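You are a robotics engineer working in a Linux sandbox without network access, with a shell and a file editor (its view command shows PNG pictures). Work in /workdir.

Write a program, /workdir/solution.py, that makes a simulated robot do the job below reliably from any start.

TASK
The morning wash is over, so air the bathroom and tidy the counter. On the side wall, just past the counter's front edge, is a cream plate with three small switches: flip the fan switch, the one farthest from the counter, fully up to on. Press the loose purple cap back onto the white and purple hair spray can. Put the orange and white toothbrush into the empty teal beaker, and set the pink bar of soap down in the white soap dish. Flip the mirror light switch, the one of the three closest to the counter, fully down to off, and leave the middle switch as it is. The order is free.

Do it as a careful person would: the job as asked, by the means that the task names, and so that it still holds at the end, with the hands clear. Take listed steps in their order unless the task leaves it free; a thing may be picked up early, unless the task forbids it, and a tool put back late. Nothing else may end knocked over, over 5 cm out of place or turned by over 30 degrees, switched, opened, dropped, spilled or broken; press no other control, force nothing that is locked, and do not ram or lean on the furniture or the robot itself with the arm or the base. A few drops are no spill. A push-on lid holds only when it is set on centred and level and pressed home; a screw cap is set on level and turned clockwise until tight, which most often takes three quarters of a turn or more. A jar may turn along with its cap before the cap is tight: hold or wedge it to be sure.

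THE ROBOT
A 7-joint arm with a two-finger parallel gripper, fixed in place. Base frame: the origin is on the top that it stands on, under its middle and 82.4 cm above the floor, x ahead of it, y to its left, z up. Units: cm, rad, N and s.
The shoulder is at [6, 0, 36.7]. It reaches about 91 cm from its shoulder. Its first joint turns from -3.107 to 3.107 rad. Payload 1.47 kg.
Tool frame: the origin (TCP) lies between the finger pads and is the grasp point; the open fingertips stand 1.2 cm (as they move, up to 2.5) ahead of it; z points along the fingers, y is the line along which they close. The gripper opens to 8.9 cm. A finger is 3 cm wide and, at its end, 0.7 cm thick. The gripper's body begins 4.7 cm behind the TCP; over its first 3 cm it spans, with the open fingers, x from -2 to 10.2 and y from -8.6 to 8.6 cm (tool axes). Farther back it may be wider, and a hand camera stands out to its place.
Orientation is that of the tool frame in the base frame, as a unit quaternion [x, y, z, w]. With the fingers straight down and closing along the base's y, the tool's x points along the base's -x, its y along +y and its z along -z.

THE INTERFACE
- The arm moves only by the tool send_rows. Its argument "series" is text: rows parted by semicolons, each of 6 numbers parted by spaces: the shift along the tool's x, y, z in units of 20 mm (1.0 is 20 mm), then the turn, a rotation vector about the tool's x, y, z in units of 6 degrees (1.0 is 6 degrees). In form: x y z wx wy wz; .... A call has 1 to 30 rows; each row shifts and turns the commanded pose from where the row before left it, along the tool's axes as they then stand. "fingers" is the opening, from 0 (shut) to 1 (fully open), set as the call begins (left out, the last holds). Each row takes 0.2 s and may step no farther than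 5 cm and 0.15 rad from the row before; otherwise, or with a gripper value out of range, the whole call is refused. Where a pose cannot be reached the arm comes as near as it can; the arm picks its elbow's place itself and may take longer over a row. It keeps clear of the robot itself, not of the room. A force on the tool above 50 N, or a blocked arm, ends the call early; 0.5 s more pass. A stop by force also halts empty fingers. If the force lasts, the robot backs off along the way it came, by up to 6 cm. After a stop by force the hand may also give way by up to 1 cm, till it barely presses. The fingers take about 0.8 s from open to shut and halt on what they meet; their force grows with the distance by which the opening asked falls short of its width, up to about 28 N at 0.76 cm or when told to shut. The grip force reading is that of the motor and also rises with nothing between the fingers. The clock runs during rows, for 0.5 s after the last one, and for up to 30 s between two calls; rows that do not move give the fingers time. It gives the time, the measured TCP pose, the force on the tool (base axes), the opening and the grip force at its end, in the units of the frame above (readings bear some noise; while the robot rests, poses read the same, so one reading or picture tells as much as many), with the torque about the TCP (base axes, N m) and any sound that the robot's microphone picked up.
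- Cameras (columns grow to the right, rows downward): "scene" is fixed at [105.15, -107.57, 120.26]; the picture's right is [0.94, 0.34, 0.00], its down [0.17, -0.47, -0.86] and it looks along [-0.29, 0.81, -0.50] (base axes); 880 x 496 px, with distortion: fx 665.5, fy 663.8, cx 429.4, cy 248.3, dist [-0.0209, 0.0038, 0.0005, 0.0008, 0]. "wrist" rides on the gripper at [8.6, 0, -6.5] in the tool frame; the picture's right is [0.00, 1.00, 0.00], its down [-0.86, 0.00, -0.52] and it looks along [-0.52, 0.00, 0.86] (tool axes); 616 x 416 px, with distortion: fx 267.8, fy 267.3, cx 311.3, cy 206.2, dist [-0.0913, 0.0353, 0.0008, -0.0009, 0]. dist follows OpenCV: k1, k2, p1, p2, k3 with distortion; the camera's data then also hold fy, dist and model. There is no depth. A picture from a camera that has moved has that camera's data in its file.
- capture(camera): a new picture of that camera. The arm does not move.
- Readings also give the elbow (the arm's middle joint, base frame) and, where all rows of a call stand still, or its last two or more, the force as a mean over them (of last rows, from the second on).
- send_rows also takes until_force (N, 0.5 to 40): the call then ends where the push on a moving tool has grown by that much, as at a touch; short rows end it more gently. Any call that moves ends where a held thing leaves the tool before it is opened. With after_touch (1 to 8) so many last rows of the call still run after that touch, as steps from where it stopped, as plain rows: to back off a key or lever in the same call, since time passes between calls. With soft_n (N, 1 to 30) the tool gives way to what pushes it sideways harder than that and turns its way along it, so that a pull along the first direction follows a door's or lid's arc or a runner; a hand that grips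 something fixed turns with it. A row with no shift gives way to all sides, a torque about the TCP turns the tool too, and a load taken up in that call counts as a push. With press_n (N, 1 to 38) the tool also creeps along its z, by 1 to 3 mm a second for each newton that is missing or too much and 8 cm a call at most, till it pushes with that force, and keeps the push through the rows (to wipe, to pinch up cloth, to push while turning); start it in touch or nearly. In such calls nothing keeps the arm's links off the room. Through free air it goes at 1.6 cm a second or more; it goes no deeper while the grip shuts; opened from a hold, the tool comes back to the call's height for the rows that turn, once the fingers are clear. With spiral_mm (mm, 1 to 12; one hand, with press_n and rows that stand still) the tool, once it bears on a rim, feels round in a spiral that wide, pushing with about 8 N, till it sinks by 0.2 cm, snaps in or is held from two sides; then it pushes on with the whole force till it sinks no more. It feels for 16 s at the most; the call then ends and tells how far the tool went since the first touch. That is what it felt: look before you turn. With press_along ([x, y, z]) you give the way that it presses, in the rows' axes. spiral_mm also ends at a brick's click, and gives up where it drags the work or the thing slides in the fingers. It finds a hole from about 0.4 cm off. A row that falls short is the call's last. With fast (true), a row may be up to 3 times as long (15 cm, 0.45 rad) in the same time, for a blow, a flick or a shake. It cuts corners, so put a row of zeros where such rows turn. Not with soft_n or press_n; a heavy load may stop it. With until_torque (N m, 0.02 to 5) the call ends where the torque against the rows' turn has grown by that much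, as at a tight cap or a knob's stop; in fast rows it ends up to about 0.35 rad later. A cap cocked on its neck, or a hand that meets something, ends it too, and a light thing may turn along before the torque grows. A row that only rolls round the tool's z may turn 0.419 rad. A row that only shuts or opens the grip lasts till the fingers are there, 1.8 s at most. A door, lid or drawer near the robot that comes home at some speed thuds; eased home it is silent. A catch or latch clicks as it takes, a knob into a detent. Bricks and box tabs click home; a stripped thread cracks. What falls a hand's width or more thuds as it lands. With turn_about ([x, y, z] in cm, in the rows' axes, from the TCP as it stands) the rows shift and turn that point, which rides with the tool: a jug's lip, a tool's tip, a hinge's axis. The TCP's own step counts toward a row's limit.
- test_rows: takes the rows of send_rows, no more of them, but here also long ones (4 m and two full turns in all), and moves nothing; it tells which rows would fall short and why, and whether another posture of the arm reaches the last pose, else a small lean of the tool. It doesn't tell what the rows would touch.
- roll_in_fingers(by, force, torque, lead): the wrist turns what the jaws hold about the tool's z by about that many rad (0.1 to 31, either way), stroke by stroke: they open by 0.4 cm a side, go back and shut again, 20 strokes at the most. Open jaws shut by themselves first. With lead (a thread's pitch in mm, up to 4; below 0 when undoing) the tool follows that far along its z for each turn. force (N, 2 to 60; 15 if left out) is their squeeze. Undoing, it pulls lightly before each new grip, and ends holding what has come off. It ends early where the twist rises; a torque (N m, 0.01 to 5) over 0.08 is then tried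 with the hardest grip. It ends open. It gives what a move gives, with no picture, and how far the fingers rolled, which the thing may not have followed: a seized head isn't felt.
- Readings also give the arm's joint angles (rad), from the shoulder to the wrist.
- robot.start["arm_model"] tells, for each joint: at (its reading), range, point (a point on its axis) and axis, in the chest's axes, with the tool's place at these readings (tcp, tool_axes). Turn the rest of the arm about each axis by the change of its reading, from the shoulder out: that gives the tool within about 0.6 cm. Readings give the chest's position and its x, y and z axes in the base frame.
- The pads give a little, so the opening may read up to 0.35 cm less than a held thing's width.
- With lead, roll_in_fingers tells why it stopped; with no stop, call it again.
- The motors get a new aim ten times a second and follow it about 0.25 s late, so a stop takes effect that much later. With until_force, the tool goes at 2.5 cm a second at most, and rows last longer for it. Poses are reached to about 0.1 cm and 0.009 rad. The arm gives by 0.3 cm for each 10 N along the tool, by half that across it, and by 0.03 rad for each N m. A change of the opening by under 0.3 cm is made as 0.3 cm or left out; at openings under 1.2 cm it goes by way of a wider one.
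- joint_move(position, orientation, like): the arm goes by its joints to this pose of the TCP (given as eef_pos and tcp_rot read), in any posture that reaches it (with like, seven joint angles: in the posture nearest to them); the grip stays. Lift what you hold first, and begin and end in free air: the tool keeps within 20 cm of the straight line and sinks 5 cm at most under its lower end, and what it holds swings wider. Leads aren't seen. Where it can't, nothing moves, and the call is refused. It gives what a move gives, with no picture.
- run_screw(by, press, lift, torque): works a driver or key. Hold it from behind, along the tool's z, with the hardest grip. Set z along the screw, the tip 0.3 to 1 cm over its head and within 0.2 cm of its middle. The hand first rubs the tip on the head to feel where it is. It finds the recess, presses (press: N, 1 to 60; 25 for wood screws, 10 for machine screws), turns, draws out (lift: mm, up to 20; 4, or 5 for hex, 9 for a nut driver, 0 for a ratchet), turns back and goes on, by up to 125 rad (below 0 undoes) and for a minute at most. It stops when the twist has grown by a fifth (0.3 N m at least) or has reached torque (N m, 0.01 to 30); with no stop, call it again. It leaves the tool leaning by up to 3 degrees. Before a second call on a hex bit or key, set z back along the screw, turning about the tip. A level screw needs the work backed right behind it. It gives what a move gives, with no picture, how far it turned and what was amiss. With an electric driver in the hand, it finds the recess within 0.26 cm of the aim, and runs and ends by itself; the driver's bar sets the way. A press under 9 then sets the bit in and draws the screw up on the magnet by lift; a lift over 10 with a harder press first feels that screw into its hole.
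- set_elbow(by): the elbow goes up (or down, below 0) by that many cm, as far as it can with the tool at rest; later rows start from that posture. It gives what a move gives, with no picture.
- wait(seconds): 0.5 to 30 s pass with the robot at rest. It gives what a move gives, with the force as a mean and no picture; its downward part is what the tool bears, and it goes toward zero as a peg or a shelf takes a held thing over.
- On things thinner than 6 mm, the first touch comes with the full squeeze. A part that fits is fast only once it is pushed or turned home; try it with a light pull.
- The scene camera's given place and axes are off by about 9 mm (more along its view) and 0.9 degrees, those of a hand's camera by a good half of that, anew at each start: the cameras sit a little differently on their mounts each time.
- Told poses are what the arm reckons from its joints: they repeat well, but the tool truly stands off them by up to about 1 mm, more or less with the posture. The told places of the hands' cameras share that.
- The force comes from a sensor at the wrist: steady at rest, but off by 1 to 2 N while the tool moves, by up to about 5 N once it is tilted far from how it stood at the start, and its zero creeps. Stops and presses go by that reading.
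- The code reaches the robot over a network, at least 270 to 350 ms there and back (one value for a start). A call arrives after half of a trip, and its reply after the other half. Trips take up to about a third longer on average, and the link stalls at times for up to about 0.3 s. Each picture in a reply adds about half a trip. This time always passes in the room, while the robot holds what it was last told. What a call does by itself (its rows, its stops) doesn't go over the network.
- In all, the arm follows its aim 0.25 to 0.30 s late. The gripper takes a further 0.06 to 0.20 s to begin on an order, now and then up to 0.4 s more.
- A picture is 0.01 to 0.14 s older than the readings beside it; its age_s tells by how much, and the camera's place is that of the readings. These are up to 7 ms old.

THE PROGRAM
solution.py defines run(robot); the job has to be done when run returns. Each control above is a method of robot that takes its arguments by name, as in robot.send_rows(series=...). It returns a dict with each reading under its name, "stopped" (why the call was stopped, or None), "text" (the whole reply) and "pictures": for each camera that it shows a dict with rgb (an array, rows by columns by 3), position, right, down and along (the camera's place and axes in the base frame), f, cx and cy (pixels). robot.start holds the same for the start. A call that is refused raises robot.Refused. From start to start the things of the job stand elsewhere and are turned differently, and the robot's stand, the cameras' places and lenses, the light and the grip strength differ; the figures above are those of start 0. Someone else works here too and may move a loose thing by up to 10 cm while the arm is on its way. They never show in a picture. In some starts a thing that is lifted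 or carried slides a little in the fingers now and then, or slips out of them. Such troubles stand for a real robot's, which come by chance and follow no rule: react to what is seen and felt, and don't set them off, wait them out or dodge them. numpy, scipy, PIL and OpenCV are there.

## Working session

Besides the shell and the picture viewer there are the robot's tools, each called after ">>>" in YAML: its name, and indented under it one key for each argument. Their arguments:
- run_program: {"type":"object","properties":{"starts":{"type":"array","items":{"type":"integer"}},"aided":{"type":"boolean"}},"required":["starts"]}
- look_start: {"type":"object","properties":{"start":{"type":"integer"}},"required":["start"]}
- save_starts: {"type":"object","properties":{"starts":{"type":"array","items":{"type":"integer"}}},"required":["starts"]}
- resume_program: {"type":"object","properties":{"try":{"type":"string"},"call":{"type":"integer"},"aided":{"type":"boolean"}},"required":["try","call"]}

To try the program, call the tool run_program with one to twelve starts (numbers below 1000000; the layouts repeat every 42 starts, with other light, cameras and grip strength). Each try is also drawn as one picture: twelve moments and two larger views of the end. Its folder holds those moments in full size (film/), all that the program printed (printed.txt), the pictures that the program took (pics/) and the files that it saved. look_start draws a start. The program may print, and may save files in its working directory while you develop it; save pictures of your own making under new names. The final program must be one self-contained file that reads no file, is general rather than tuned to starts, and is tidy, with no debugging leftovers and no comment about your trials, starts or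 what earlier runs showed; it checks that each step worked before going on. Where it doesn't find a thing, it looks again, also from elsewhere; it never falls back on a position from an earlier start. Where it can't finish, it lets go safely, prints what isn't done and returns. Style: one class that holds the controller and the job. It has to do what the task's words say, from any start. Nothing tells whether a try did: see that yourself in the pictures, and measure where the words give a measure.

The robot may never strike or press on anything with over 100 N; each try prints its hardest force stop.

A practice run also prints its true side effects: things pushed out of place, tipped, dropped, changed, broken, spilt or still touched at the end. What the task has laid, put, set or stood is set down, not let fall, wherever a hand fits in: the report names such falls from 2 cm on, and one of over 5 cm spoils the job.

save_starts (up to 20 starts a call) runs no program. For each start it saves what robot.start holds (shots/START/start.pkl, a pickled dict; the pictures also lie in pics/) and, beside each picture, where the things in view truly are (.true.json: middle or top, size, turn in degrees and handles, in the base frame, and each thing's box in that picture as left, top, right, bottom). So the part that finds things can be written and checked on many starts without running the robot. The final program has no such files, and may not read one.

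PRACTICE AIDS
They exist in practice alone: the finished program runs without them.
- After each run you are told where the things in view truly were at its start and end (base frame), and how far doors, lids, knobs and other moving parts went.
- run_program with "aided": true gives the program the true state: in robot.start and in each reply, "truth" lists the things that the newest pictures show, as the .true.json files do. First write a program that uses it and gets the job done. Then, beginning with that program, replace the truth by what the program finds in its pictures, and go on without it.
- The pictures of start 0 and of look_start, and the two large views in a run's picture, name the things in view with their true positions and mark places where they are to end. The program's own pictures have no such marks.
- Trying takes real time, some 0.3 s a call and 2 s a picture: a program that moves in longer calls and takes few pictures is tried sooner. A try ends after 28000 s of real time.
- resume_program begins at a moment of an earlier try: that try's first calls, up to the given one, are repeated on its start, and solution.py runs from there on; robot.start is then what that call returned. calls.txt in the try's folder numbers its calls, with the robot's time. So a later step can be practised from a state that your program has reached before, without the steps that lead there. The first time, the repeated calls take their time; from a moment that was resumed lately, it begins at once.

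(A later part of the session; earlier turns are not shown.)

```bash
cd /workdir; wc -l src/*.py dev/*.py; cat src/a_base.py
```

```text
   269 src/a_base.py
   186 src/b_see.py
   264 src/c2_look.py
   203 src/c_arm.py
   195 src/d_plan.py
   336 src/e_job.py
    15 dev/bk.py
    32 dev/c1.py
    45 dev/cal.py
    12 dev/capset.py
    12 dev/data.py
    26 dev/e1.py
    12 dev/e10.py
    17 dev/e11.py
     8 dev/e12.py
    26 dev/e2.py
    22 dev/e3.py
    39 dev/e4.py
    38 dev/e5.py
    43 dev/e6.py
    23 dev/e7.py
    33 dev/e8.py
    33 dev/e9.py
     4 dev/ed.py
   121 dev/explib.py
    16 dev/f1.py
    63 dev/f2.py
    30 dev/inject.py
    32 dev/lib.py
     6 dev/logsheet.py
    36 dev/m1.py
    14 dev/m2.py
    21 dev/m3.py
    23 dev/map.py
    38 dev/mc.py
    19 dev/mcshow.py
     8 dev/p1.py
     6 dev/p10.py
    36 dev/p11.py
     9 dev/p12.py
     9 dev/p13.py
    20 dev/p14.py
    10 dev/p15.py
     6 dev/p2.py
    19 dev/p3.py
     8 dev/p4.py
    28 dev/p5.py
    15 dev/p6.py
    35 dev/p7.py
    26 dev/p8.py
    48 dev/p9.py
   100 dev/pl.py
    23 dev/pl2.py
    10 dev/r1.py
    14 dev/r2.py
    13 dev/r3.py
    14 dev/r4.py
    11 dev/r5.py
    13 dev/r6.py
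    16 dev/rec.py
    17 dev/sheet.py
    12 dev/show.py
    35 dev/st.py
     8 dev/state.py
    30 dev/strip.py
    61 dev/stub.py
    10 dev/t1.py
    11 dev/tab.py
    20 dev/tab2.py
    25 dev/tab3.py
    28 dev/tp.py
    18 dev/v1.py
    18 dev/v2.py
    31 dev/v3.py
    29 dev/v4.py
    10 dev/v5.py
    41 dev/watch.py
    15 dev/x1.py
    28 dev/x2.py
    28 dev/x3.py
  3284 total
"""Air the bathroom and tidy the counter: two switches, the spray can's cap, the soap and the toothbrush.

Lengths are in cm and angles in rad. A pose is a pair (position, rotation matrix) in the base frame.
The room frame lies on the counter's level under the middle switch: x points into the side wall and
y runs along that wall toward the counter.
"""
import contextlib
import itertools
from types import SimpleNamespace

import cv2
import numpy as np
from scipy.optimize import least_squares
from scipy.spatial.transform import Rotation

UP = np.array([0.0, 0.0, 1.0])
FLAT = np.array([1.0, 1.0, 0.0])
NO_CHANGE = np.zeros(3), np.eye(3)

# The robot.
SHOULDER = np.array([6.0, 0.0, 36.7])
UPPER_ARM = np.array([5.25, 0.0, 29.3])
FOREARM = np.array([-7.75, 0.0, 34.25])
HAND = np.array([-7.6, 0.0, 24.68])
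STRAIGHT_ELBOW = 0.3998
LIMITS = np.array([[-3.05, 3.05], [-2.02, 2.05], [-3.05, 3.05], [-0.05, 3.06], [-3.05, 3.05], [-1.65, 3.10],
                   [-3.05, 3.05]])
FULL_GAP = 8.9
FULL_STRETCH = 94.0
CAMERA_PLACE = np.array([8.6, 0.0, -6.5])
CAMERA_LEAN = 0.542
STAND = ((-14.3, -14.0, -9), (14.3, 22.5, 10.5))
MAST = (-11.0, 17.0)

# The room, in its own frame. The hand keeps out of the boxes: wall, backsplash, sockets and the things at the back.
COUNTER_EDGE = 16.2
KEEP_OUT = (((0.6, -200, -200), (200, 200, 200)), ((-1.3, COUNTER_EDGE, -9), (9, 200, 10)),
            ((-5.5, 50, -9), (9, 200, 22)), ((-59, 43.5, -9), (-33, 200, 4.2)), ((-62, 52, -9), (-36, 200, 9)),
            ((-200, 64, -9), (9, 200, 24)), ((-200, 80, -9), (9, 200, 200)))
SWITCH_PITCH = 4.6
SWITCH_HEIGHT = 32.6
LEVER_SWING = 0.454

# The loose things: half length, half width and height. The toothbrush has its head at +x.
SIZE = {"beaker": (3.65, 3.65, 10.0), "can": (2.4, 2.4, 15.4), "dish": (6.25, 4.5, 2.4),
        "cap": (2.4, 2.4, 4.3), "soap": (4.35, 2.85, 3.0), "brush": (9.5, 0.75, 1.7)}
ROUND = ("cap", "can", "beaker")
CAP_SEAT = 12.3
DISH_FLOOR = 0.9
BEAKER_FLOOR = 0.4
HOME = {"cap": "can", "soap": "dish", "brush": "beaker"}
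# The opening on the way to each thing, the one that lets it go, and those that tell that it is held.
APPROACH_GAP = {"cap": 6.4, "soap": 7.2, "brush": 2.8, "beaker": FULL_GAP}
RELEASE_GAP = {"cap": 6.2, "soap": 5.95, "brush": 3.0, "beaker": 8.6}
HELD_GAP = {"cap": (3.7, 5.1), "soap": (4.9, 6.1), "brush": (0.25, 2.0), "beaker": (6.0, 7.6)}
# The hand and its load travel above this height. Things that are to stay are shifted by no more than NUDGE.
CRUISE = 19.0
NUDGE = 3.8

# Views of the counter: the camera's place (ahead, left, up), its yaw and its pitch from straight down. Ahead is
# toward the side wall, and counts from the shoulder for the near views and from that wall for the far ones.
NEAR_VIEWS = ((46, 0, 39, -0.5, -0.55), (48, 1, 40, 1.25, -0.55), (46, -2, 45, -1.1, 0.4), (48, -10, 50, -0.3, 0.85))
FAR_VIEWS = ((-30, -5, 45, 1.25, 0.5), (-22, -4, 42, 0, -0.1), (-36, -1, 45, -1.0, -0.3))
# The share of its outline that a picture bears out when a thing is well seen. Against that, a fit counts as a
# sighting above SEEN, and the thing counts as gone below GONE.
WELL_SEEN = {"cap": 0.8, "can": 0.75, "beaker": 0.8, "soap": 0.8, "dish": 0.9, "brush": 0.68, "plate": 0.7}
SEEN, GONE = 0.7, 0.55
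# Colours, each bounded by lines a * red + b * blue > least over the log ratios to green: (a, b, least, ramp).
TINTS = {"purple": ((0, 1, 0.25, 0.4), (1, -0.1, -0.03, 0.1)),
         "teal": ((-1, 0, 0.13, 0.24), (-0.2, 1, -0.2, 0.1), (0, -1, -0.25, 0.1)),
         "pink": ((1, 0.8, 0.13, 0.24), (0, 1, -0.17, 0.1), (0.7, -1, -0.03, 0.1)),
         "orange": ((1, 0.15, 0.17, 0.26), (-0.2, -1, 0.05, 0.1)),
         "floor": ((1, -0.5, 0.27, 0.2),)}


class Setback(Exception):
    """A step went wrong, or things are no longer as they were planned for."""


class Refusal(Setback):
    """The robot declined a move, and nothing has moved."""


def unit(v):
    v = np.asarray(v, float)
    return v / np.maximum(np.linalg.norm(v, axis=-1, keepdims=True), 1e-9)


def wrap(angle):
    return (angle + np.pi) % (2 * np.pi) - np.pi


def grid(*axes):
    return [a.ravel() for a in np.meshgrid(*axes, indexing="ij")]


def spin(axis, angle):
    """Rotation matrices about the axis numbered 0, 1 or 2."""
    angle = np.asarray(angle, float)
    i, j = (axis + 1) % 3, (axis + 2) % 3
    R = np.zeros(angle.shape + (3, 3))
    R[..., axis, axis] = 1
    R[..., i, i] = R[..., j, j] = np.cos(angle)
    R[..., j, i] = np.sin(angle)
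    R[..., i, j] = -np.sin(angle)
    return R


def turned(vector):
    return Rotation.from_rotvec(vector).as_matrix()


def turn_between(first, second):
    return Rotation.from_matrix(first.T @ second).as_rotvec()


def frame(z, x):
    z = unit(z)
    x = unit(x - z * (x @ z))
    return np.column_stack([x, np.cross(z, x), z])


def pointing(yaw, tilt):
    """Fingers down with the camera on the side of yaw, then swung toward that side by tilt."""
    return spin(2, yaw) @ spin(1, -np.asarray(tilt)) @ np.diag([1.0, -1.0, -1.0])


def compose(outer, inner):
    return outer[0] + (outer[1] @ inner[0][..., None])[..., 0], outer[1] @ inner[1]


def invert(pose):
    return -pose[1].T @ pose[0], pose[1].T


def stacked(poses):
    return tuple(np.array(part) for part in zip(*poses))


def picked(poses, index):
    return poses[0][index], poses[1][index]


def raised(pose, height):
    return pose[0] + np.multiply.outer(height, UP), pose[1]


def resting(name, spot, yaw, tip=0.0):
    """The pose of a thing that rests on a spot, turned by yaw and tipped over by a number of quarter turns."""
    _, width, height = SIZE[name]
    R = spin(2, yaw) @ spin(1, np.multiply(tip, np.pi / 2))
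    return raised((spot - R[..., 2] * height / 2, R), np.where(np.mod(tip, 2), width, height / 2))


def stances(name, spot, may_lie):
    """The poses in which a thing is sought on a spot; the cap may also lie on its side."""
    if name == "cap" and may_lie:
        return list(zip(*resting(name, spot, np.arange(5) * np.pi / 4, np.array([1, 1, 1, 1, 0]))))
    turn = 0.1 if name in ROUND else 2 * np.pi if name == "brush" else np.pi
    return [(spot, R) for R in spin(2, np.arange(0, turn, np.pi / 12))]


def middle_of(name, pose):
    return pose[0] + pose[1][:, 2] * SIZE[name][2] / 2


def is_upright(pose):
    return pose[1][2, 2] > 0.9


def kind_of(name, pose):
    """A cap that isn't upright is seen and handled in ways of its own."""
    return "fallen cap" if name == "cap" and not is_upright(pose) else name


def bearing(point):
    return np.arctan2(point[..., 1], point[..., 0] - SHOULDER[0])


def heading(R):
    return np.arctan2(R[1, 0], R[0, 0])


def arm_at(q):
    """The tool's position and orientation, the elbow and the wrist at the joint angles q."""
    turns = list(itertools.accumulate((spin(1 if i % 2 else 2, q[..., i]) for i in range(7)), np.matmul))
    elbow = SHOULDER + turns[2] @ UPPER_ARM
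    wrist = elbow + turns[3] @ FOREARM
    return wrist + turns[5] @ HAND, turns[6] @ spin(2, np.pi), elbow, wrist


def postures(p, R, samples=41):
    """For each tool pose the most relaxed joint angles, and their strain (inf: out of reach)."""
    q7 = np.linspace(-2.9, 2.9, samples)
    R6 = R[:, None] @ spin(2, -q7 - np.pi)
    wrist = p[:, None] - R6 @ HAND - SHOULDER
    upper, fore = np.linalg.norm(UPPER_ARM), np.linalg.norm(FOREARM)
    bend = ((wrist ** 2).sum(-1) - upper ** 2 - fore ** 2) / (2 * upper * fore)
    q4 = STRAIGHT_ELBOW + np.arccos(np.clip(bend, -1, 1))
    in_forearm = spin(1, -q4) @ UPPER_ARM + FOREARM
    in_hand = np.einsum("...ji,...j->...i", R6, wrist)
    sine = -in_hand[..., 1] / in_forearm[..., 0]
    possible = np.tile((abs(bend) <= 1) & (abs(sine) <= 1), 4)
    twist = np.arcsin(np.clip(sine, -1, 1))
    angles = []
    for q5 in (twist, wrap(np.pi - twist)):
        q6 = wrap(np.arctan2(in_forearm[..., 0] * np.cos(q5), in_forearm[..., 2])
                  - np.arctan2(in_hand[..., 0], in_hand[..., 2]))
        R3 = R6 @ spin(1, -q6) @ spin(2, -q5) @ spin(1, -q4)
        for s in (1, -1):
            q1 = np.arctan2(s * R3[..., 1, 2], s * R3[..., 0, 2])
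            q2 = s * np.arccos(np.clip(R3[..., 2, 2], -1, 1))
            q3 = np.arctan2(s * R3[..., 2, 1], -s * R3[..., 2, 0])
            angles.append(np.stack([q1, q2, q3, q4, q5, q6, q7 + 0 * q4], -1))
    q = np.concatenate(angles, 1)
    margin = np.minimum(q - LIMITS[:, 0], LIMITS[:, 1] - q).min(-1)
    strain = (0.5 * wrap(q[..., 0] - bearing(p)[:, None]) ** 2 + q ** 2 @ [0, 0, 0.5, 0, 0.2, 0, 0.05]
              + 4 * np.clip(0.4 - margin, 0, 1) + 5 * np.clip(0.85 - q[..., 3], 0, 1))
    strain[~possible | (margin < 0.05)] = np.inf
    return q[np.arange(len(p)), strain.argmin(1)], strain.min(1)


def fingertip(gap):
    """How far the fingertips stand ahead of the TCP at this opening."""
    return np.sqrt(5.5 ** 2 - (gap / 2 - 0.87) ** 2) - 2.96


def finger_balls(gap):
    """Balls (x, y, z, radius) that fill the fingers, in the tool frame."""
    tip = fingertip(gap)
    return np.array([(x, s * (gap / 2 + 0.35), tip - 0.35, 0.35) for s in (1, -1) for x in (-1.15, 0, 1.15)]
                    + [(x, s * (gap / 2 + 0.6), tip - z, 0.65) for s in (1, -1) for x in (-0.9, 0.9)
                       for z in (1.7, 3.0, 4.3)])


def hand_balls(gap):
    """Balls that fill the rest of the hand: links, body, camera and wrist."""
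    links = np.linspace((gap / 2 + 0.8, fingertip(gap) - 4.9), (4.7 + 0.355 * gap, -3.7 - 0.38 * gap), 5)
    balls = [(x, s * y, z, 0.9) for s in (1, -1) for x in (-0.4, 0.4) for y, z in links]
    for z, half in ((-5.2, 1.8), (-8, 2.3), (-11, 2.9), (-14, 3.2)):
        balls += [(x, y, z, 0.5) for x in (-half, half) for y in (-4.6, -2.3, 0, 2.3, 4.6)]
        balls += [(0, y, z, 0.5) for y in (-4.7, 4.7)]
    balls += [(-4.8, y, z, 1.0) for y in (-1.2, 1.2) for z in (-8.7, -11)]
    balls += [(9.2, 0, -7.5, 1.9), (6.3, 0, -9.7, 1.2), (0, -4.6, -16.5, 1.2)]
    balls += [(0, 0, z, 4.0) for z in (-17, -21, -25)]
    return np.array(balls)


def thing_balls(name):
    """Balls that fill a loose thing, in its own frame."""
    length, width, height = SIZE[name]
    if name == "brush":
        return np.array([(x, 0, 0.7, 0.7) for x in np.linspace(-8.8, 8.8, 12)])
    around = np.arange(12) * np.pi / 6
    bulge = 1.0 if name in ROUND else 0.6
    x, y = (np.sign(v) * abs(v) ** bulge for v in (np.cos(around), np.sin(around)))
    return np.array([((length - 0.5) * a, (width - 0.5) * b, z, 0.5)
                     for a, b in zip(x, y) for z in (0.5, height - 0.5)])


def box_distance(points, low, high):
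    d = np.maximum(np.asarray(low) - points, points - np.asarray(high))
    return np.linalg.norm(np.maximum(d, 0), axis=-1) + np.minimum(d.max(-1), 0)


def post_distance(points, foot, radius, top):
    side = np.hypot(points[..., 0] - foot[0], points[..., 1] - foot[1]) - radius
    above = points[..., 2] - top
    return np.hypot(np.maximum(side, 0), np.maximum(above, 0)) + np.minimum(np.maximum(side, above), 0)
```

```bash
cd /workdir; cat src/b_see.py src/c_arm.py
```

```text
def new_view(picture):
    """A picture of the hand's camera, freed of distortion, with the camera's pose."""
    height, width = picture["rgb"].shape[:2]
    lens = np.array([[picture["f"], 0, picture["cx"]], [0, picture["fy"], picture["cy"]], [0, 0, 1]])
    wide = lens + [[0, 0, 36], [0, 0, 24], [0, 0, 0]]
    u, v = cv2.initUndistortRectifyMap(lens, np.array(picture["dist"], float), None, wide, (width + 72, height + 48),
                                       cv2.CV_32FC1)
    rgb = cv2.remap(picture["rgb"], u, v, cv2.INTER_CUBIC, borderMode=cv2.BORDER_REPLICATE)
    axes = np.column_stack([picture["right"], picture["down"], picture["along"]])
    return SimpleNamespace(rgb=rgb, lens=wide, pose=(np.array(picture["position"], float), axes), fields={},
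                           clear=np.uint8((u > 2) & (u < width - 3) & (v > 2) & (v < height - 3)))


def project(view, points):
    """The pixels of points, and their depths."""
    seen = (points - view.pose[0]) @ (view.lens @ view.pose[1].T).T
    return seen[..., :2] / np.maximum(seen[..., 2:], 0.01), seen[..., 2]


def sample(image, pixels):
    flat = np.float32(pixels).reshape(-1, pixels.shape[-2], 2).clip(-9, 9999)
    return cv2.remap(image, flat, None, cv2.INTER_LINEAR).reshape(pixels.shape[:-1] + image.shape[2:])


def log_colours(view):
    """Brightness, and red and blue against green, all on a log scale, so that light and shade matter little."""
    red, green, blue = np.log(cv2.GaussianBlur(np.float32(view.rgb), (0, 0), 0.7) + 12).transpose(2, 0, 1)
    return (red + green + blue) / 3, red - green, blue - green


def tint(view, colour):
    """For each pixel, from 0 to 1, how surely it has this colour."""
    if colour not in view.fields:
        _, red, blue = log_colours(view)
        sides = [0.5 + (a * red + b * blue - least) / ramp for a, b, least, ramp in TINTS[colour]]
        view.fields[colour] = np.min(sides, 0).clip(0, 1)
    return view.fields[colour]


def edge_field(view, colour, blur):
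    """A vector for each pixel that is of unit length on an edge and fades within blur pixels of it.

    With a colour it points out of the patches of that colour; without, it has twice the angle of any edge's normal.
    """
    if (colour, blur) not in view.fields:
        if blur:
            field = cv2.GaussianBlur(edge_field(view, colour, 0), (0, 0), blur) * np.float32(2.5 * blur + 0.5)
        elif colour:
            field = -np.dstack(np.gradient(tint(view, colour))[::-1])
        else:
            slopes = np.array(np.gradient(np.array(log_colours(view)), axis=(1, 2)))
            grain = np.median(np.hypot(*slopes)[:, view.clear > 0], axis=1)
            slopes /= np.hypot(2.2 * grain, 0.007)[:, None, None]
            dy, dx = np.take_along_axis(slopes, np.hypot(*slopes).argmax(0)[None, None], 1)[:, 0]
            crest = cv2.Canny(np.int16(100 * dx), np.int16(100 * dy), 60, 100, L2gradient=True) > 0
            field = np.dstack([dx ** 2 - dy ** 2, 2 * dx * dy]) * (crest / (dx ** 2 + dy ** 2 + 1))[..., None]
        view.fields[colour, blur] = np.float32(field if blur else field * view.clear[..., None])
    return view.fields[colour, blur]


def mount_error(views):
    """How the camera truly sits on the hand, as a pose in its told frame: so that rays to matched features meet."""
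    sift, found = cv2.SIFT_create(contrastThreshold=0.012, enable_precise_upscale=True), []
    for view in views:
        spots, looks = sift.detectAndCompute(cv2.cvtColor(view.rgb, cv2.COLOR_RGB2GRAY), view.clear)
        found.append((unit(np.array([(*spot.pt, 1) for spot in spots]) @ np.linalg.inv(view.lens).T), looks))
    told = stacked([view.pose for view in views])
    matches = [(i, j, found[i][0][best.queryIdx], found[j][0][best.trainIdx])
               for i, j in itertools.combinations(range(len(views)), 2) if np.linalg.norm(told[0][i] - told[0][j]) > 4
               for best, second in cv2.BFMatcher().knnMatch(found[i][1], found[j][1], k=2)
               if best.distance < 0.8 * second.distance]
    if len(matches) < 20:
        raise Setback("the views have too little in common")
    i, j, first, second = stacked(matches)
    usual = np.repeat([1.5, 0.03], 3)

    def misses(error):
        p, R = compose(told, (error[:3], turned(error[3:])))
        a, b, baseline = (R[i] @ first[..., None])[..., 0], (R[j] @ second[..., None])[..., 0], p[j] - p[i]
        spread = np.sqrt((np.cross(a, baseline) ** 2 + np.cross(b, baseline) ** 2).sum(1))
        return views[0].lens[0, 0] * (np.cross(a, b) * baseline).sum(1) / spread

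    def refined(error):
        for limit, scale in ((14, 2), (3, 0.7), (1.5, 0.3)):
            good = abs(misses(error)) < limit
            error = least_squares(lambda e: np.r_[misses(e)[good], e / usual], error, loss="cauchy", f_scale=scale,
                                  x_scale=usual).x
        return error

    guesses = np.vstack([np.zeros(6), np.eye(6)[:3], -np.eye(6)[:3]])
    error = min(map(refined, guesses), key=lambda e: np.log1p(np.minimum(misses(e) ** 2 / 0.09, 25)).sum())
    return error[:3], turned(error[3:])


def counter_edge(views):
    """The line on the counter's level beyond which the floor shows: its heading with the counter on the left, how
    far to the left of the shoulder it runs, and what length of it is seen."""
    x, y = np.meshgrid(np.arange(-30, 90, 0.5), np.arange(-80, 80, 0.5), indexing="ij")
    pixels = [project(view, SHOULDER * FLAT + np.dstack([x, y, 0 * x]))[0] for view in views]
    floor = np.fmax.reduce([np.where(sample(view.clear, at), sample(tint(view, "floor"), at), np.nan)
                            for view, at in zip(views, pixels)])
    dx, dy = np.nan_to_num(np.gradient(floor))

    def best_line(angle):
        c, s = np.cos(angle), np.sin(angle)
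        strips = np.bincount(np.int32(4 * (y * c - x * s) + 600.5).ravel(), (dx * s - dy * c).ravel() / 2, 1200)
        lengths = np.convolve(strips, np.hanning(11), "same")[440:580]
        return lengths.max(), angle, lengths.argmax() / 4 - 40

    angle = max(map(best_line, np.radians(np.arange(-100, 101, 1.5))))[1]
    length, angle, left = max(map(best_line, angle + np.radians(np.arange(-2, 2, 0.1))))
    return angle, left, length


def ring(length, width, corner, z, x=0.0):
    """Points round a level rectangle with rounded corners, given by its half sides."""
    angle = (np.arange(32) + 0.5) * np.pi / 16
    c, s = np.cos(angle), np.sin(angle)
    return np.c_[x + np.sign(c) * (length - corner) + corner * c, np.sign(s) * (width - corner) + corner * s, z + 0 * c]


def lathe(*profile):
    return np.vstack([ring(r, r, r, z) for r, z in profile])


def rod(z, *profile):
    """Points round a rod that lies along x, from its half width and half height at places along it."""
    circle = ring(1, 1, 1, 0)[::2, [2, 0, 1]]
    return np.vstack([circle * [0, width, height] + [x, 0, z] for x, width, height in profile])


def outline(points, pixels, count):
    """Evenly spread marks on a convex part's outline: points of the part, and outward normals in the picture."""
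    corners = cv2.convexHull(np.float32(pixels), returnPoints=False)[:, 0]
    corners = np.r_[corners, corners[0]]
    sides = np.diff(pixels[corners], axis=0)
    lengths = np.linalg.norm(sides, axis=1) + 1e-6
    ends = np.cumsum(lengths)
    along = (np.arange(count) + 0.5) * ends[-1] / count
    i = np.searchsorted(ends, along)
    share = ((ends[i] - along) / lengths[i])[:, None]
    normals = sides[i, ::-1] * [1, -1] / lengths[i, None]
    return share * points[corners[i]] + (1 - share) * points[corners[i + 1]], normals


def support(view, marks, poses, slack):
    """For each pose, how many of the marks lie on fitting edges of the picture, give or take slack cm."""
    total = np.zeros(len(poses[0]))
    for points, normals, colour in marks:
        pixels, depth = project(view, poses[0][:, None] + points @ poses[1].transpose(0, 2, 1))
        blur = 2 ** int(np.clip(np.log2(slack * view.lens[0, 0] / max(depth.mean(), 1)) + 0.5, 0, 4))
        u, v = normals.T
        wanted = normals if colour else np.c_[u * u - v * v, 2 * u * v]
        total += (sample(edge_field(view, colour, blur), pixels) * wanted).sum(-1).clip(-0.3, 1).sum(1)
    return total


def end_shade(view, middle, axis):
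    """How bright the end of the cap that faces along axis looks against its flank, on a log scale."""
    axes = frame(axis, view.pose[0] - middle)
    angle, z = grid(np.linspace(-0.9, 0.9, 7), (-1, 0, 1))
    patches = lathe((0.5, 2.15), (1.1, 2.15), (1.6, 2.15)), np.c_[2.2 * np.cos(angle), 2.2 * np.sin(angle), z]
    end, flank = (np.median(sample(view.rgb, project(view, middle + patch @ axes.T)[0])[:, 2]) for patch in patches)
    return np.log((end + 12) / (flank + 12))


# What is seen of each thing: convex parts, each with its points, its colour (None: any edge) and its number of marks.
PARTS = {
    "cap": [(lathe((1.4, 0), (2.15, 4.3)), "purple", 32), (lathe((2.2, 0), (2.2, 4.3)), None, 40)],
    "fallen cap": [(lathe((2.1, 0.15), (2.1, 4.15)), "purple", 32), (lathe((2.2, 0), (2.2, 4.3)), None, 40)],
    "can": [(lathe((2.3, 0), (2.3, 11.45), (1.85, 13.55)), None, 60), (lathe((1.5, 14.2)), None, 24),
            (lathe((0.8, 15.15)), None, 16)],
    "beaker": [(lathe((2.65, 0), (3.65, 10)), "teal", 56), (lathe((3.52, 10)), None, 28)],
    "soap": [(np.vstack([ring(4.42 - inset, 2.85 - inset, 2.35 - inset, z)
                         for inset, z in ((1, 0), (0.3, 0.5), (0, 1.5), (0.3, 2.5), (1, 3))]), "pink", 56)],
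    "dish": [(ring(6.2, 4.45, 2.45, 2.5), None, 64)]
    + [(ring(0.05, 2.2, 0.05, 0.7, x), None, 6) for x in (-3.1, -1.04, 1.04, 3.1)],
    "brush": [(rod(0.8, (-6.9, 0.72, 0.45), (-4, 0.84, 0.55), (-0.1, 0.6, 0.4)), "orange", 36),
              (rod(0.8, (0, 0.5, 0.35), (6.4, 0.3, 0.25)), None, 14),
              (rod(0.9, (6.5, 0.5, 0.6), (9.3, 0.5, 0.6)), None, 12)],
    "plate": [(ring(8.2, 5.83, 0.1, -0.2)[:, [2, 0, 1]], None, 60)]
    + [(ring(0.36, 0.36, 0.36, -0.2, y)[:, [2, 0, 1]] + 4.76 * UP, None, 10) for y in (-4.66, 0, 4.66)],
    "lever": [(np.transpose(grid(ends, (-0.41, 0.41), (-0.35, 0.35))), None, 10) for ends in ((-2.3, -0.5), (-2.3,))],
}


class BathroomJob:
    """Holds the robot's controller, what is known of the room, and the steps of the job."""

    def __init__(self, robot):
        self.robot = robot
        self.reading = robot.start
        self.mount_error = NO_CHANGE
        self.room = None
        self.switch_height = SWITCH_HEIGHT
        self.things = {}
        self.last_seen = {}
        self.false_alarms = dict.fromkeys(SIZE, 0)
        self.lost = set()
        self.stowed = set()
        self.cap_locked = False
        self.nudged = set()
        self.balked = []
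        self.held = None
        self.grip = None

    # ---- The arm ----

    @property
    def tool(self):
        return np.array(self.reading["eef_pos"]), Rotation.from_quat(self.reading["tcp_rot"]).as_matrix()

    @property
    def joints(self):
        return np.array(self.reading["joint angles"])

    @property
    def gap(self):
        return self.reading["opening"]

    def command(self, control, **arguments):
        """Give the robot an order; tells whether it was stopped. Notices a held thing that is gone."""
        try:
            self.reading = getattr(self.robot, control)(**arguments)
        except self.robot.Refused as refusal:
            raise Refusal(f"the robot refused a move ({refusal})") from None
        name = self.held
        if name and not HELD_GAP[name][0] < self.gap < HELD_GAP[name][1]:
            self.held = None
            self.forget(name, self.tool[0])
            raise Setback(f"the {name} slipped out of the fingers")
        return bool(self.reading["stopped"])

    def rest(self, seconds=0.5):
        """Let the arm settle; gives the mean force on the tool."""
        self.command("wait", seconds=seconds)
        return np.array(self.reading["ft_force"])

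    def set_gap(self, gap):
        self.command("send_rows", series="0 0 0 0 0 0", fingers=float(np.clip(gap / FULL_GAP, 0, 1)))
        self.rest()

    def glide(self, *poses, pace=1.5, touch=None, **options):
        """Go straight through the poses, by pace cm a row; tells whether a force stopped the tool."""
        rows, (p0, R0) = [], self.tool
        for p, R in poses:
            turn = turn_between(R0, R)
            count = max(1, int(np.ceil(max(np.linalg.norm(p - p0) / pace, np.linalg.norm(turn) / 0.07))))
            for i in range(count):
                shift = (R0 @ turned(turn * i / count)).T @ (p - p0) / count
                rows.append(" ".join(f"{v:.4f}" for v in np.r_[shift / 2, turn / count / np.radians(6)]))
            p0, R0 = p, R
        if touch:
            options["until_force"] = touch
        stopped = any(self.command("send_rows", series="; ".join(rows[i:i + 30]), **options)
                      for i in range(0, len(rows), 30))
        self.rest()
        return stopped

    def bear_down(self, *poses):
        """Press lightly downward while going through the poses; gives the force on the tool at the end."""
        self.glide(*poses, pace=0.4, press_n=5.5, press_along=(-self.tool[1][2]).tolist())
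        return self.rest(1.0)

    def is_at(self, pose, slack):
        p, R = self.tool
        return np.linalg.norm(p - pose[0]) < slack and np.linalg.norm(turn_between(R, pose[1])) < slack / 8

    def move(self, *poses, pace=0.5, touch=6):
        """Go through the poses without touching anything, and make sure that the last one is reached."""
        stopped = self.glide(*poses, pace=pace, touch=touch)
        if not stopped and not self.is_at(poses[-1], 0.15) and self.is_at(poses[-1], 2.0):
            stopped = self.glide(poses[-1], pace=pace, touch=touch)
        if stopped or not self.is_at(poses[-1], 0.5):
            self.balked.append(poses[-1])
            raise Setback("the hand met something on its way" if stopped else "the arm fell short of its aim")

    def swing(self, q, halvings=4):
        """Go by the joints to these joint angles. A step that is refused is made in two halves."""
        p, R = arm_at(q)[:2]
        try:
            if self.command("joint_move", position=p.tolist(), orientation=Rotation.from_matrix(R).as_quat().tolist(),
                            like=q.tolist()):
                raise Setback("the arm was stopped on its way")
        except Refusal:
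            if not halvings:
                raise
            self.swing((self.joints + q) / 2, halvings - 1)
            self.swing(q, halvings - 1)

    def moving_balls(self):
        """Balls that fill the hand and what it holds, in the tool frame."""
        balls = [finger_balls(self.gap), hand_balls(self.gap)]
        if self.held:
            load = thing_balls(self.held)
            balls.append(np.c_[self.grip[0] + load[:, :3] @ self.grip[1].T, load[:, 3]])
        return np.vstack(balls)

    def rise(self):
        """Go straight up till the hand and its load are above all that stands on the counter."""
        (p, R), balls = self.tool, self.moving_balls()
        lift = CRUISE - (p[2] + balls[:, :3] @ R[2] - balls[:, 3]).min()
        if lift > 3:
            self.glide(raised(self.tool, 3), pace=0.5, touch=15)
        if lift > 1.5:
            self.glide(raised((p, R), lift))

    def travel(self, goal):
        """Bring the tool, with whatever it holds, to a pose in free air, and the arm into a relaxed posture."""
        end, strain = postures(*stacked([goal]), 121)
        if not np.isfinite(strain[0]):
            raise Setback("a pose is out of reach")
        self.rise()
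        self.balked.append(goal)
        for q in self.route(self.joints, end[0]):
            self.swing(q)
        self.balked.pop()
        self.rest()

    def route(self, start, end):
        """Postures that lead from start to end. The arm lifts and folds on the way as much as it needs to."""
        t = np.linspace(0, 1, 25)[:, None]
        balls, best = self.moving_balls(), (-np.inf, None)
        detours = zip(*grid((0, 0.1, 0.2, 0.35, 0.5, 0.8, -0.25, -0.5, -0.8), (0, 0.2, 0.5, -0.3, -0.7)))
        for lift, fold in sorted(detours, key=lambda detour: np.abs(detour).sum()):
            q = start + t * (end - start) + np.sin(np.pi * t) * [0, -lift, 0, fold, 0, 0, 0]
            q = np.clip(q, LIMITS[:, 0], LIMITS[:, 1])
            p, R = arm_at(q)[:2]
            height = (p[:, None, 2] + R[:, 2] @ balls[:, :3].T - balls[:, 3]).min(1)
            room = np.min([self.clearance(p, R, balls, self.things), self.arm_clearance(q, {}),
                           height - CRUISE + 5], 0)
            if room.min() > best[0]:
                steps = max(1 + int(abs(end - start).max() / 1.2), 4 if lift or fold else 1)
                best = room.min(), q[np.linspace(0, 24, steps + 1).astype(int)[1:]]
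            if room.min() > min(3.0, room[0] - 0.3, room[-1] - 0.3):
                break
        if best[0] < min(0.5, room[0] - 0.3):
            raise Setback("there is no free way for the arm")
        return best[1]

    # ---- Room to move ----

    def others(self, *names):
        return {name: pose for name, pose in self.things.items() if name not in names}

    def distance(self, points, things):
        """How far points are from the robot's own base, from the fixtures and from the given things."""
        found = [box_distance(points, *STAND), post_distance(points, SHOULDER, 7, 42),
                 post_distance(points, MAST, 5, 120)]
        if self.room is not None:
            in_room = (points - self.room[0]) @ self.room[1]
            found += [box_distance(in_room, *box) for box in KEEP_OUT]
        for name, (p, R) in things.items():
            length, width, height = SIZE[name]
            if name in ROUND and is_upright((p, R)):
                found.append(post_distance(points, p, width, p[2] + height))
            else:
                found.append(box_distance((points - p) @ R, (-length, -width, 0), (length, width, height)))
        return np.min(found, 0)

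    def clearance(self, p, R, balls, things, floor=True):
        """For each pose, the room that balls riding on it have."""
        points = p[:, None] + balls[:, :3] @ R.transpose(0, 2, 1)
        room = self.distance(points, things)
        return ((np.minimum(room, points[..., 2]) if floor else room) - balls[:, 3]).min(1)

    def arm_clearance(self, q, things):
        """For each posture, the room that wrist, forearm and elbow have."""
        elbow, wrist = arm_at(q)[2:]
        forearm = wrist[:, None] + np.linspace(0, 1, 6)[:, None] * (elbow - wrist)[:, None]
        return np.minimum(self.distance(forearm, things), forearm[..., 2]).min(1) - 5.5

    def effort(self, poses, gap, things, lift):
        """How hard it is to come straight down to each tool pose from lift above it; inf where it can't be done."""
        room = np.minimum(self.clearance(*poses, hand_balls(gap), things),
                          self.clearance(*poses, finger_balls(gap), things, floor=False))
        cost, ok = np.full(len(room), np.inf), room > 0.4
        if ok.any():
            p, R = picked(poses, ok)
            (low, strain), (high, strain_high) = postures(p, R), postures(p + lift * UP, R)
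            room = np.min([room[ok], self.arm_clearance(low, things), self.arm_clearance(high, things)], 0)
            total = (np.maximum(strain, strain_high) + 2 * np.clip(abs(high - low).max(1) - 1.1, 0, 9)
                     + 1.5 * np.clip(2.2 - room, 0, 9) ** 2)
            for p0, R0 in self.balked:
                total += 5 * (np.linalg.norm((p - p0) * FLAT, axis=1) < 2.5) * ((R * R0).sum((1, 2)) > 2.9)
            cost[ok] = np.where(room > 0.4, total, np.inf)
        return cost
```

```bash
cd /workdir; cat src/c2_look.py
```

```text
    # ---- Seeing ----

    def view_of(self, picture, with_load=False):
        """The view in a picture just taken, with the hand struck out, and its load too unless that is wanted."""
        view = new_view(picture)
        view.pose = compose(view.pose, self.mount_error)
        (p, R), balls = self.tool, np.vstack([finger_balls(self.gap), hand_balls(self.gap)])
        for pixel, depth, radius in zip(*project(view, p + balls[:, :3] @ R.T), balls[:, 3]):
            if depth > 3:
                cv2.circle(view.clear, np.int32(pixel).tolist(), int((radius + 0.45) * view.lens[0, 0] / depth), 0, -1)
        for points, _, _ in PARTS[self.held] if self.held and not with_load else ():
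            p, R = compose(self.tool, self.grip)
            hull = cv2.convexHull(np.int32(project(view, p + points @ R.T)[0].clip(-3000, 3000)))
            cv2.polylines(cv2.fillConvexPoly(view.clear, hull, 0), [hull], True, 0, 24)
        return view

    def capture(self, with_load=False):
        return self.view_of(self.robot.capture(camera="wrist")["pictures"]["wrist"], with_load)

    def marks(self, name, pose, view, things=None):
        """The marks on a thing's outlines, part by part; if things are given, only those that are in plain sight."""
        (p, R), found = pose, []
        for points, colour, count in PARTS[kind_of(name, pose)]:
            pixels, depth = project(view, p + points @ R.T)
            if depth.min() < 2:
                continue
            points, normals = outline(points, pixels, count)
            placed = p + points @ R.T
            shown = sample(view.clear, project(view, placed)[0]) > 0
            if things is not None and shown.any():
                rays = placed + np.linspace(0.02, 0.75, 32)[:, None, None] * (view.pose[0] - placed)
                shown &= self.distance(rays, things).min(0) > 0.15
            if shown.any():
                found.append((points[shown], normals[shown], colour))
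        return found

    def rate(self, name, pose, views, things):
        """How well the visible marks bear a pose out, and how many whole outlines they amount to."""
        marks = [self.marks(name, pose, view, things) for view in views]
        count = sum(len(part[0]) for seen in marks for part in seen)
        score = sum(support(view, seen, stacked([pose]), 0.1)[0] for view, seen in zip(views, marks))
        return score / max(count, 1) / WELL_SEEN[name], count / sum(part[2] for part in PARTS[name])

    def fit(self, name, pose, views, things, steps=(0.8, 0.4, 0.15, 0.05)):
        """Fit a thing to the views from a pose nearby. Gives the pose and its two ratings."""
        for step in steps:
            span = np.arange(-2, 3) * step
            x, y, w = grid(span, span, (0.0,) if name in ROUND and abs(pose[1][2, 2]) > 0.9 else span)
            z, yaw = (w, 0 * w) if name == "plate" else (0 * w, w / SIZE[name][0])
            poses = pose[0] + np.c_[x, y, z], spin(2, yaw) @ pose[1]
            score = sum(support(view, self.marks(name, pose, view, things), poses, 0.6 * step) for view in views)
            pose = picked(poses, (score - 0.01 * (x ** 2 + y ** 2 + w ** 2)).argmax())
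        return pose, *self.rate(name, pose, views, things)

    def search(self, name, views, things, height=0.0):
        """Look for a thing at a height all over the counter. Gives the pose that the views bear out best, or None."""
        (origin, axes), colour = self.room, PARTS[name][0][1]
        x, y = grid(np.arange(-6, 6.1), np.arange(-6, 6.1))
        rough = []
        for cell in zip(*grid(np.arange(-81, 0, 12), np.arange(COUNTER_EDGE + 6, 60, 12), [height])):
            middle = origin + axes @ cell
            spots = middle + np.c_[x, y, 0 * x] @ axes.T
            spots = spots[self.distance(spots + UP, things) > min(SIZE[name][1], 2) - 1.5]
            useful = [view for view in views if len(spots) and (not colour or sample(
                tint(view, colour), project(view, spots + 0.6 * SIZE[name][2] * UP)[0]).max() > 0.5)]
            for p, R in stances(name, middle, not height) if useful else ():
                poses = spots + p - middle, np.tile(R, (len(spots), 1, 1))
                score = sum(support(view, self.marks(name, (p, R), view), poses, 0.5) for view in useful)
                rough.append((score.max(), picked(poses, score.argmax())))
        fits = [self.fit(name, pose, views, things) for _, pose in sorted(rough, key=lambda found: -found[0])[:10]]
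        self.note("search", name, height, *max(((f[1], f[2]) for f in fits if f[2] > 0.75), default=(0, 0)))
        fits = [(quality * share / (share + 0.5), pose) for pose, quality, share in fits
                if quality > SEEN and share > 0.75]
        return max(fits, key=lambda found: found[0])[1] if fits else None

    def recognise(self, name, views):
        """Find a thing in the views, in its home or on the counter. Tells whether it is there."""
        pose, home = None, self.things.get(HOME.get(name))
        self.things.pop(name, None)
        if name in ("cap", "can") and not self.held == "cap":
            on_can = self.search("cap", views, self.others("cap", "can"), CAP_SEAT)
            if on_can:
                self.things.update(cap=on_can, can=raised(on_can, -CAP_SEAT))
                return True
        elif name == "soap" and home:
            pose, quality, share = self.fit(name, raised(home, DISH_FLOOR), views, self.others("dish"))
            self.note("in dish", quality, share, (pose[0] - home[0]) @ home[1])
            pose = pose if quality > GONE and share > 0.6 else None
        elif name == "brush" and home:
            mouth = home[0] + lathe(*[(r, SIZE["beaker"][2]) for r in np.sqrt(np.arange(0.2, 10, 0.4))])
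            if self.note("orange", max(sample(tint(view, "orange") * view.clear, project(view, mouth)[0]).mean() for view in views)) > 0.02:
                pose = home[0] + SIZE["brush"][0] * UP, spin(1, -np.pi / 2)
        pose = pose or self.search(name, views, self.things)
        if pose and name == "cap" and (name in self.last_seen or not is_upright(pose)):
            pose = self.examine_cap(middle_of(name, pose) * FLAT)
        if pose:
            self.things[name] = pose
        return name in self.things

    def forget(self, name, place):
        """A thing is no longer where it was known to be; it will be looked for around this place."""
        for gone in [name] + [inside for inside in self.stowed if HOME[inside] == name]:
            self.things.pop(gone, None)
            self.last_seen[gone] = place * FLAT

    def look(self):
        """Take a view, and bring what is known of the things near the hand up to date."""
        view = self.capture()
        for name, known in self.others(*self.stowed).items():
            if np.linalg.norm(known[0] - view.pose[0]) < 42:
                pose, quality, share = self.fit(name, known, [view], self.others(name))
                self.note("look", name, quality, share, pose[0] - known[0])
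                if quality > SEEN and share > 0.7:
                    self.things[name] = pose
                elif share > 0.35 and quality < GONE * 0.75 ** self.false_alarms[name]:
                    self.forget(name, known[0])
        return view

    def sag(self):
        """How far the held thing is seen to have slid down in the fingers; 0 where that isn't clear."""
        view, sags = self.capture(with_load=True), np.r_[0, np.arange(0.6, 2.3, 0.1)]
        poses = [raised(compose(self.tool, self.grip), -sag) for sag in sags]
        quality = [self.rate(self.held, pose, [view], None)[0] for pose in poses]
        self.note("sag", sags[np.argmax(quality)], max(quality), quality[0])
        return sags[np.argmax(quality)] if max(quality) > quality[0] + 0.25 else 0.0

    def check_beaker(self, off):
        """Make sure that the held brush stands in the beaker.

        It must not have sunk to the counter's level, and the beaker's colour has to show between the fingers.
        """
        view, place = self.capture(), self.things["beaker"][0]
        hull = cv2.convexHull(np.int32(project(view, place + PARTS["beaker"][0][0])[0].clip(-3000, 3000)))
        teal = tint(view, "teal") * cv2.fillConvexPoly(np.zeros_like(view.clear), hull, 1)
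        middle = int(view.lens[0, 2])
        if (off < -0.2 or self.note("teal", teal[:, middle - 25:middle + 25].sum()) < 200) and not self.false_alarms["beaker"]:
            self.forget("beaker", place)
            raise Setback("the beaker is no longer where it was")

    # ---- Going to look ----

    def views_from(self, origin, along, vantages):
        """Views from vantages, which are given in a level frame with this origin and heading."""
        views = []
        for *place, yaw, pitch in vantages:
            R = pointing(along + yaw, pitch + CAMERA_LEAN)
            with contextlib.suppress(Setback):
                self.travel((origin + spin(2, along) @ place - R @ CAMERA_PLACE, R))
                views.append(self.capture())
        return views

    def go_over(self, spot, side=UP):
        """Bring the camera to a clear view of a spot on the counter, as nearly from this side as it can."""
        yaw, slant = grid(np.arange(12) * np.pi / 6, np.linspace(-0.6, 0.6, 7))
        # A load hides the middle of the picture, so the spot is then kept nearer to the picture's top.
        off_middle, lowest = (0.43, 40) if self.held else (0.2, 33)
        R, balls = pointing(yaw, slant - off_middle + CAMERA_LEAN), self.moving_balls()
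        height = np.maximum(lowest, CRUISE + 1 - (R[:, 2] @ (balls[:, :3] - CAMERA_PLACE).T - balls[:, 3]).min(1))
        sight = height[:, None] * (UP - np.tan(slant)[:, None] * spin(2, yaw)[:, :, 0])
        p = spot * FLAT + sight - R @ CAMERA_PLACE
        tall = {name: pose for name, pose in self.things.items() if np.linalg.norm((pose[0] - spot) * FLAT) > 3}
        leeway = self.distance(spot * FLAT + np.linspace(0.15, 0.8, 10)[:, None, None] * sight, tall).min(0)
        cost = (self.effort((p, R), self.gap, self.things, 0) - 10 * unit(sight) @ side
                + 0.6 * np.clip(4 - leeway, 0, 9) + 0.3 * abs(postures(p, R)[0] - self.joints).max(1))
        self.travel(picked((p, R), cost.argmin()))

    def examine_cap(self, spot):
        """Look from all sides at a cap that may have fallen. Gives its pose, told by its dark open end, or None."""
        views = []
        for side in spin(2, np.arange(6) * np.pi / 3)[:, :, 0]:
            with contextlib.suppress(Setback):
                self.go_over(spot, side)
                views.append(self.capture())
        fits = [self.fit("cap", pose, views, self.things) for pose in stances("cap", spot, True) if views]
        (p, R), quality, share = max(fits, key=lambda found: found[1], default=(NO_CHANGE, 0, 0))
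        self.note("examine", [f[1] for f in fits], share)
        if quality < GONE or share < 0.75:
            return None
        middle, divide = middle_of("cap", (p, R)), -0.1 if is_upright((p, R)) else -0.7
        closed = sum(self.note("shade", end, end * (end_shade(view, middle, end * R[:, 2]) - divide)) for view in views for end in (1, -1)
                     if 0.3 < end * R[:, 2] @ unit(view.pose[0] - middle) < 0.93
                     and self.rate("cap", (p, R), [view], self.things)[1] > 0.75)
        return (p, R) if closed >= 0 else (2 * middle - p, R @ spin(1, np.pi))

    def find(self, name):
        """Look for a thing from above: first where it was last, then all along the counter. Tells if it is found."""
        origin, axes = self.room
        sweep = [origin + axes @ (x, y, 0) for y in (28, 46) for x in (-12, -32, -52)]
        missed = name not in self.things
        if not missed:
            self.last_seen[name] = self.things[name][0] * FLAT
        last = self.last_seen.get(name, sweep[0])
        for spot in [last, *sorted(sweep, key=lambda spot: np.linalg.norm(spot - last)), last]:
            try:
                self.go_over(spot)
            except Setback as setback:
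                self.note("no view", name, str(setback))
                continue
            if self.recognise(name, [self.look()]):
                self.false_alarms[name] += missed and np.linalg.norm(self.things[name][0] - last) < 0.7
                return True
        return False

    def find_missing(self):
        """Look for every thing whose place isn't known, other than those already sought in vain."""
        for name in SIZE:
            if name not in {*self.things, *self.lost, self.held} and not self.find(name):
                self.lost.add(name)

    def find_room(self, views):
        """Place the room by the counter's front edge and the switch plate. Tells whether both are seen."""
        along, left, length = counter_edge(views)
        axes = spin(2, along)
        starts = [SHOULDER * FLAT + axes @ (ahead, left - COUNTER_EDGE, SWITCH_HEIGHT) for ahead in range(55, 105, 2)]
        fits = [self.fit("plate", (start, axes), views, None) for start in starts]
        (p, R), quality, share = max(fits, key=lambda found: found[1] * min(found[2], 1))
        self.note("room", length, quality, share)
        if length > 18 and quality > SEEN and share > 0.7:
            self.room, self.switch_height = (p * FLAT, R), p[2]
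        return self.room is not None

    def survey(self):
        """Find the room and the things in it, and learn from the same views how the camera sits on the hand."""
        self.mount_error = NO_CHANGE
        foot, views = SHOULDER * FLAT, [self.capture()]
        for yaw in (-0.7, 0.5, -1.7):
            if counter_edge(views)[2] < 18:
                views += self.views_from(foot, yaw, [(38, 0, 50, 0, 0)])
        along, _, length = counter_edge(views)
        if length < 18:
            raise Setback("the counter's edge is not to be seen")
        views = self.views_from(foot, along, NEAR_VIEWS)
        if len(views) < 2:
            raise Setback("the arm can't get to where it sees the counter")
        for vantage in ((50, -20, 45, -0.2, 1.1), (50, -5, 48, -0.6, 1.0)):
            if not self.find_room(views):
                views += self.views_from(foot, along, [vantage])
        if not self.find_room(views):
            raise Setback("the switch plate is not to be seen")
        toward_wall = self.room[1][:, 0]
        views += self.views_from(foot + toward_wall * ((self.room[0] - foot) @ toward_wall), along, FAR_VIEWS)
        self.mount_error = mount_error(views)
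        for view in views:
            view.pose = compose(view.pose, self.mount_error)
        self.find_room(views)
        for name in SIZE:
            self.recognise(name, views)

    def lever_state(self, lever):
        """Look at the plate from close by, place it anew, and tell whether a lever is up (1) or down (-1)."""
        for aside, above in ((0.1, 7), (-0.15, 9), (0.25, 4)):
            plate = raised(self.room, self.switch_height)
            reach = np.linalg.norm((plate[0] - SHOULDER) * FLAT)
            vantage = min(reach - 24, 72), 0, self.switch_height + above, aside * lever, 1.2
            for view in self.views_from(SHOULDER * FLAT, bearing(plate[0]), [vantage]):
                (p, R), quality, share = self.fit("plate", plate, [view], None, (0.4, 0.3, 0.12, 0.04))
                up, down = (support(view, self.marks("lever", pose, view), stacked([pose]), 0.05)[0] / 20 for pose in
                            ((p + SWITCH_PITCH * lever * R[:, 1], R @ spin(1, way * LEVER_SWING)) for way in (1, -1)))
                self.note("lever", quality, share, up, down, (p - plate[0]) @ R)
                if quality > SEEN and share > 0.6 and abs(up - down) > 0.15:
                    self.room, self.switch_height = (p * FLAT, R), p[2]
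                    return 1 if up > down else -1
        raise Setback("the lever can't be made out")
```

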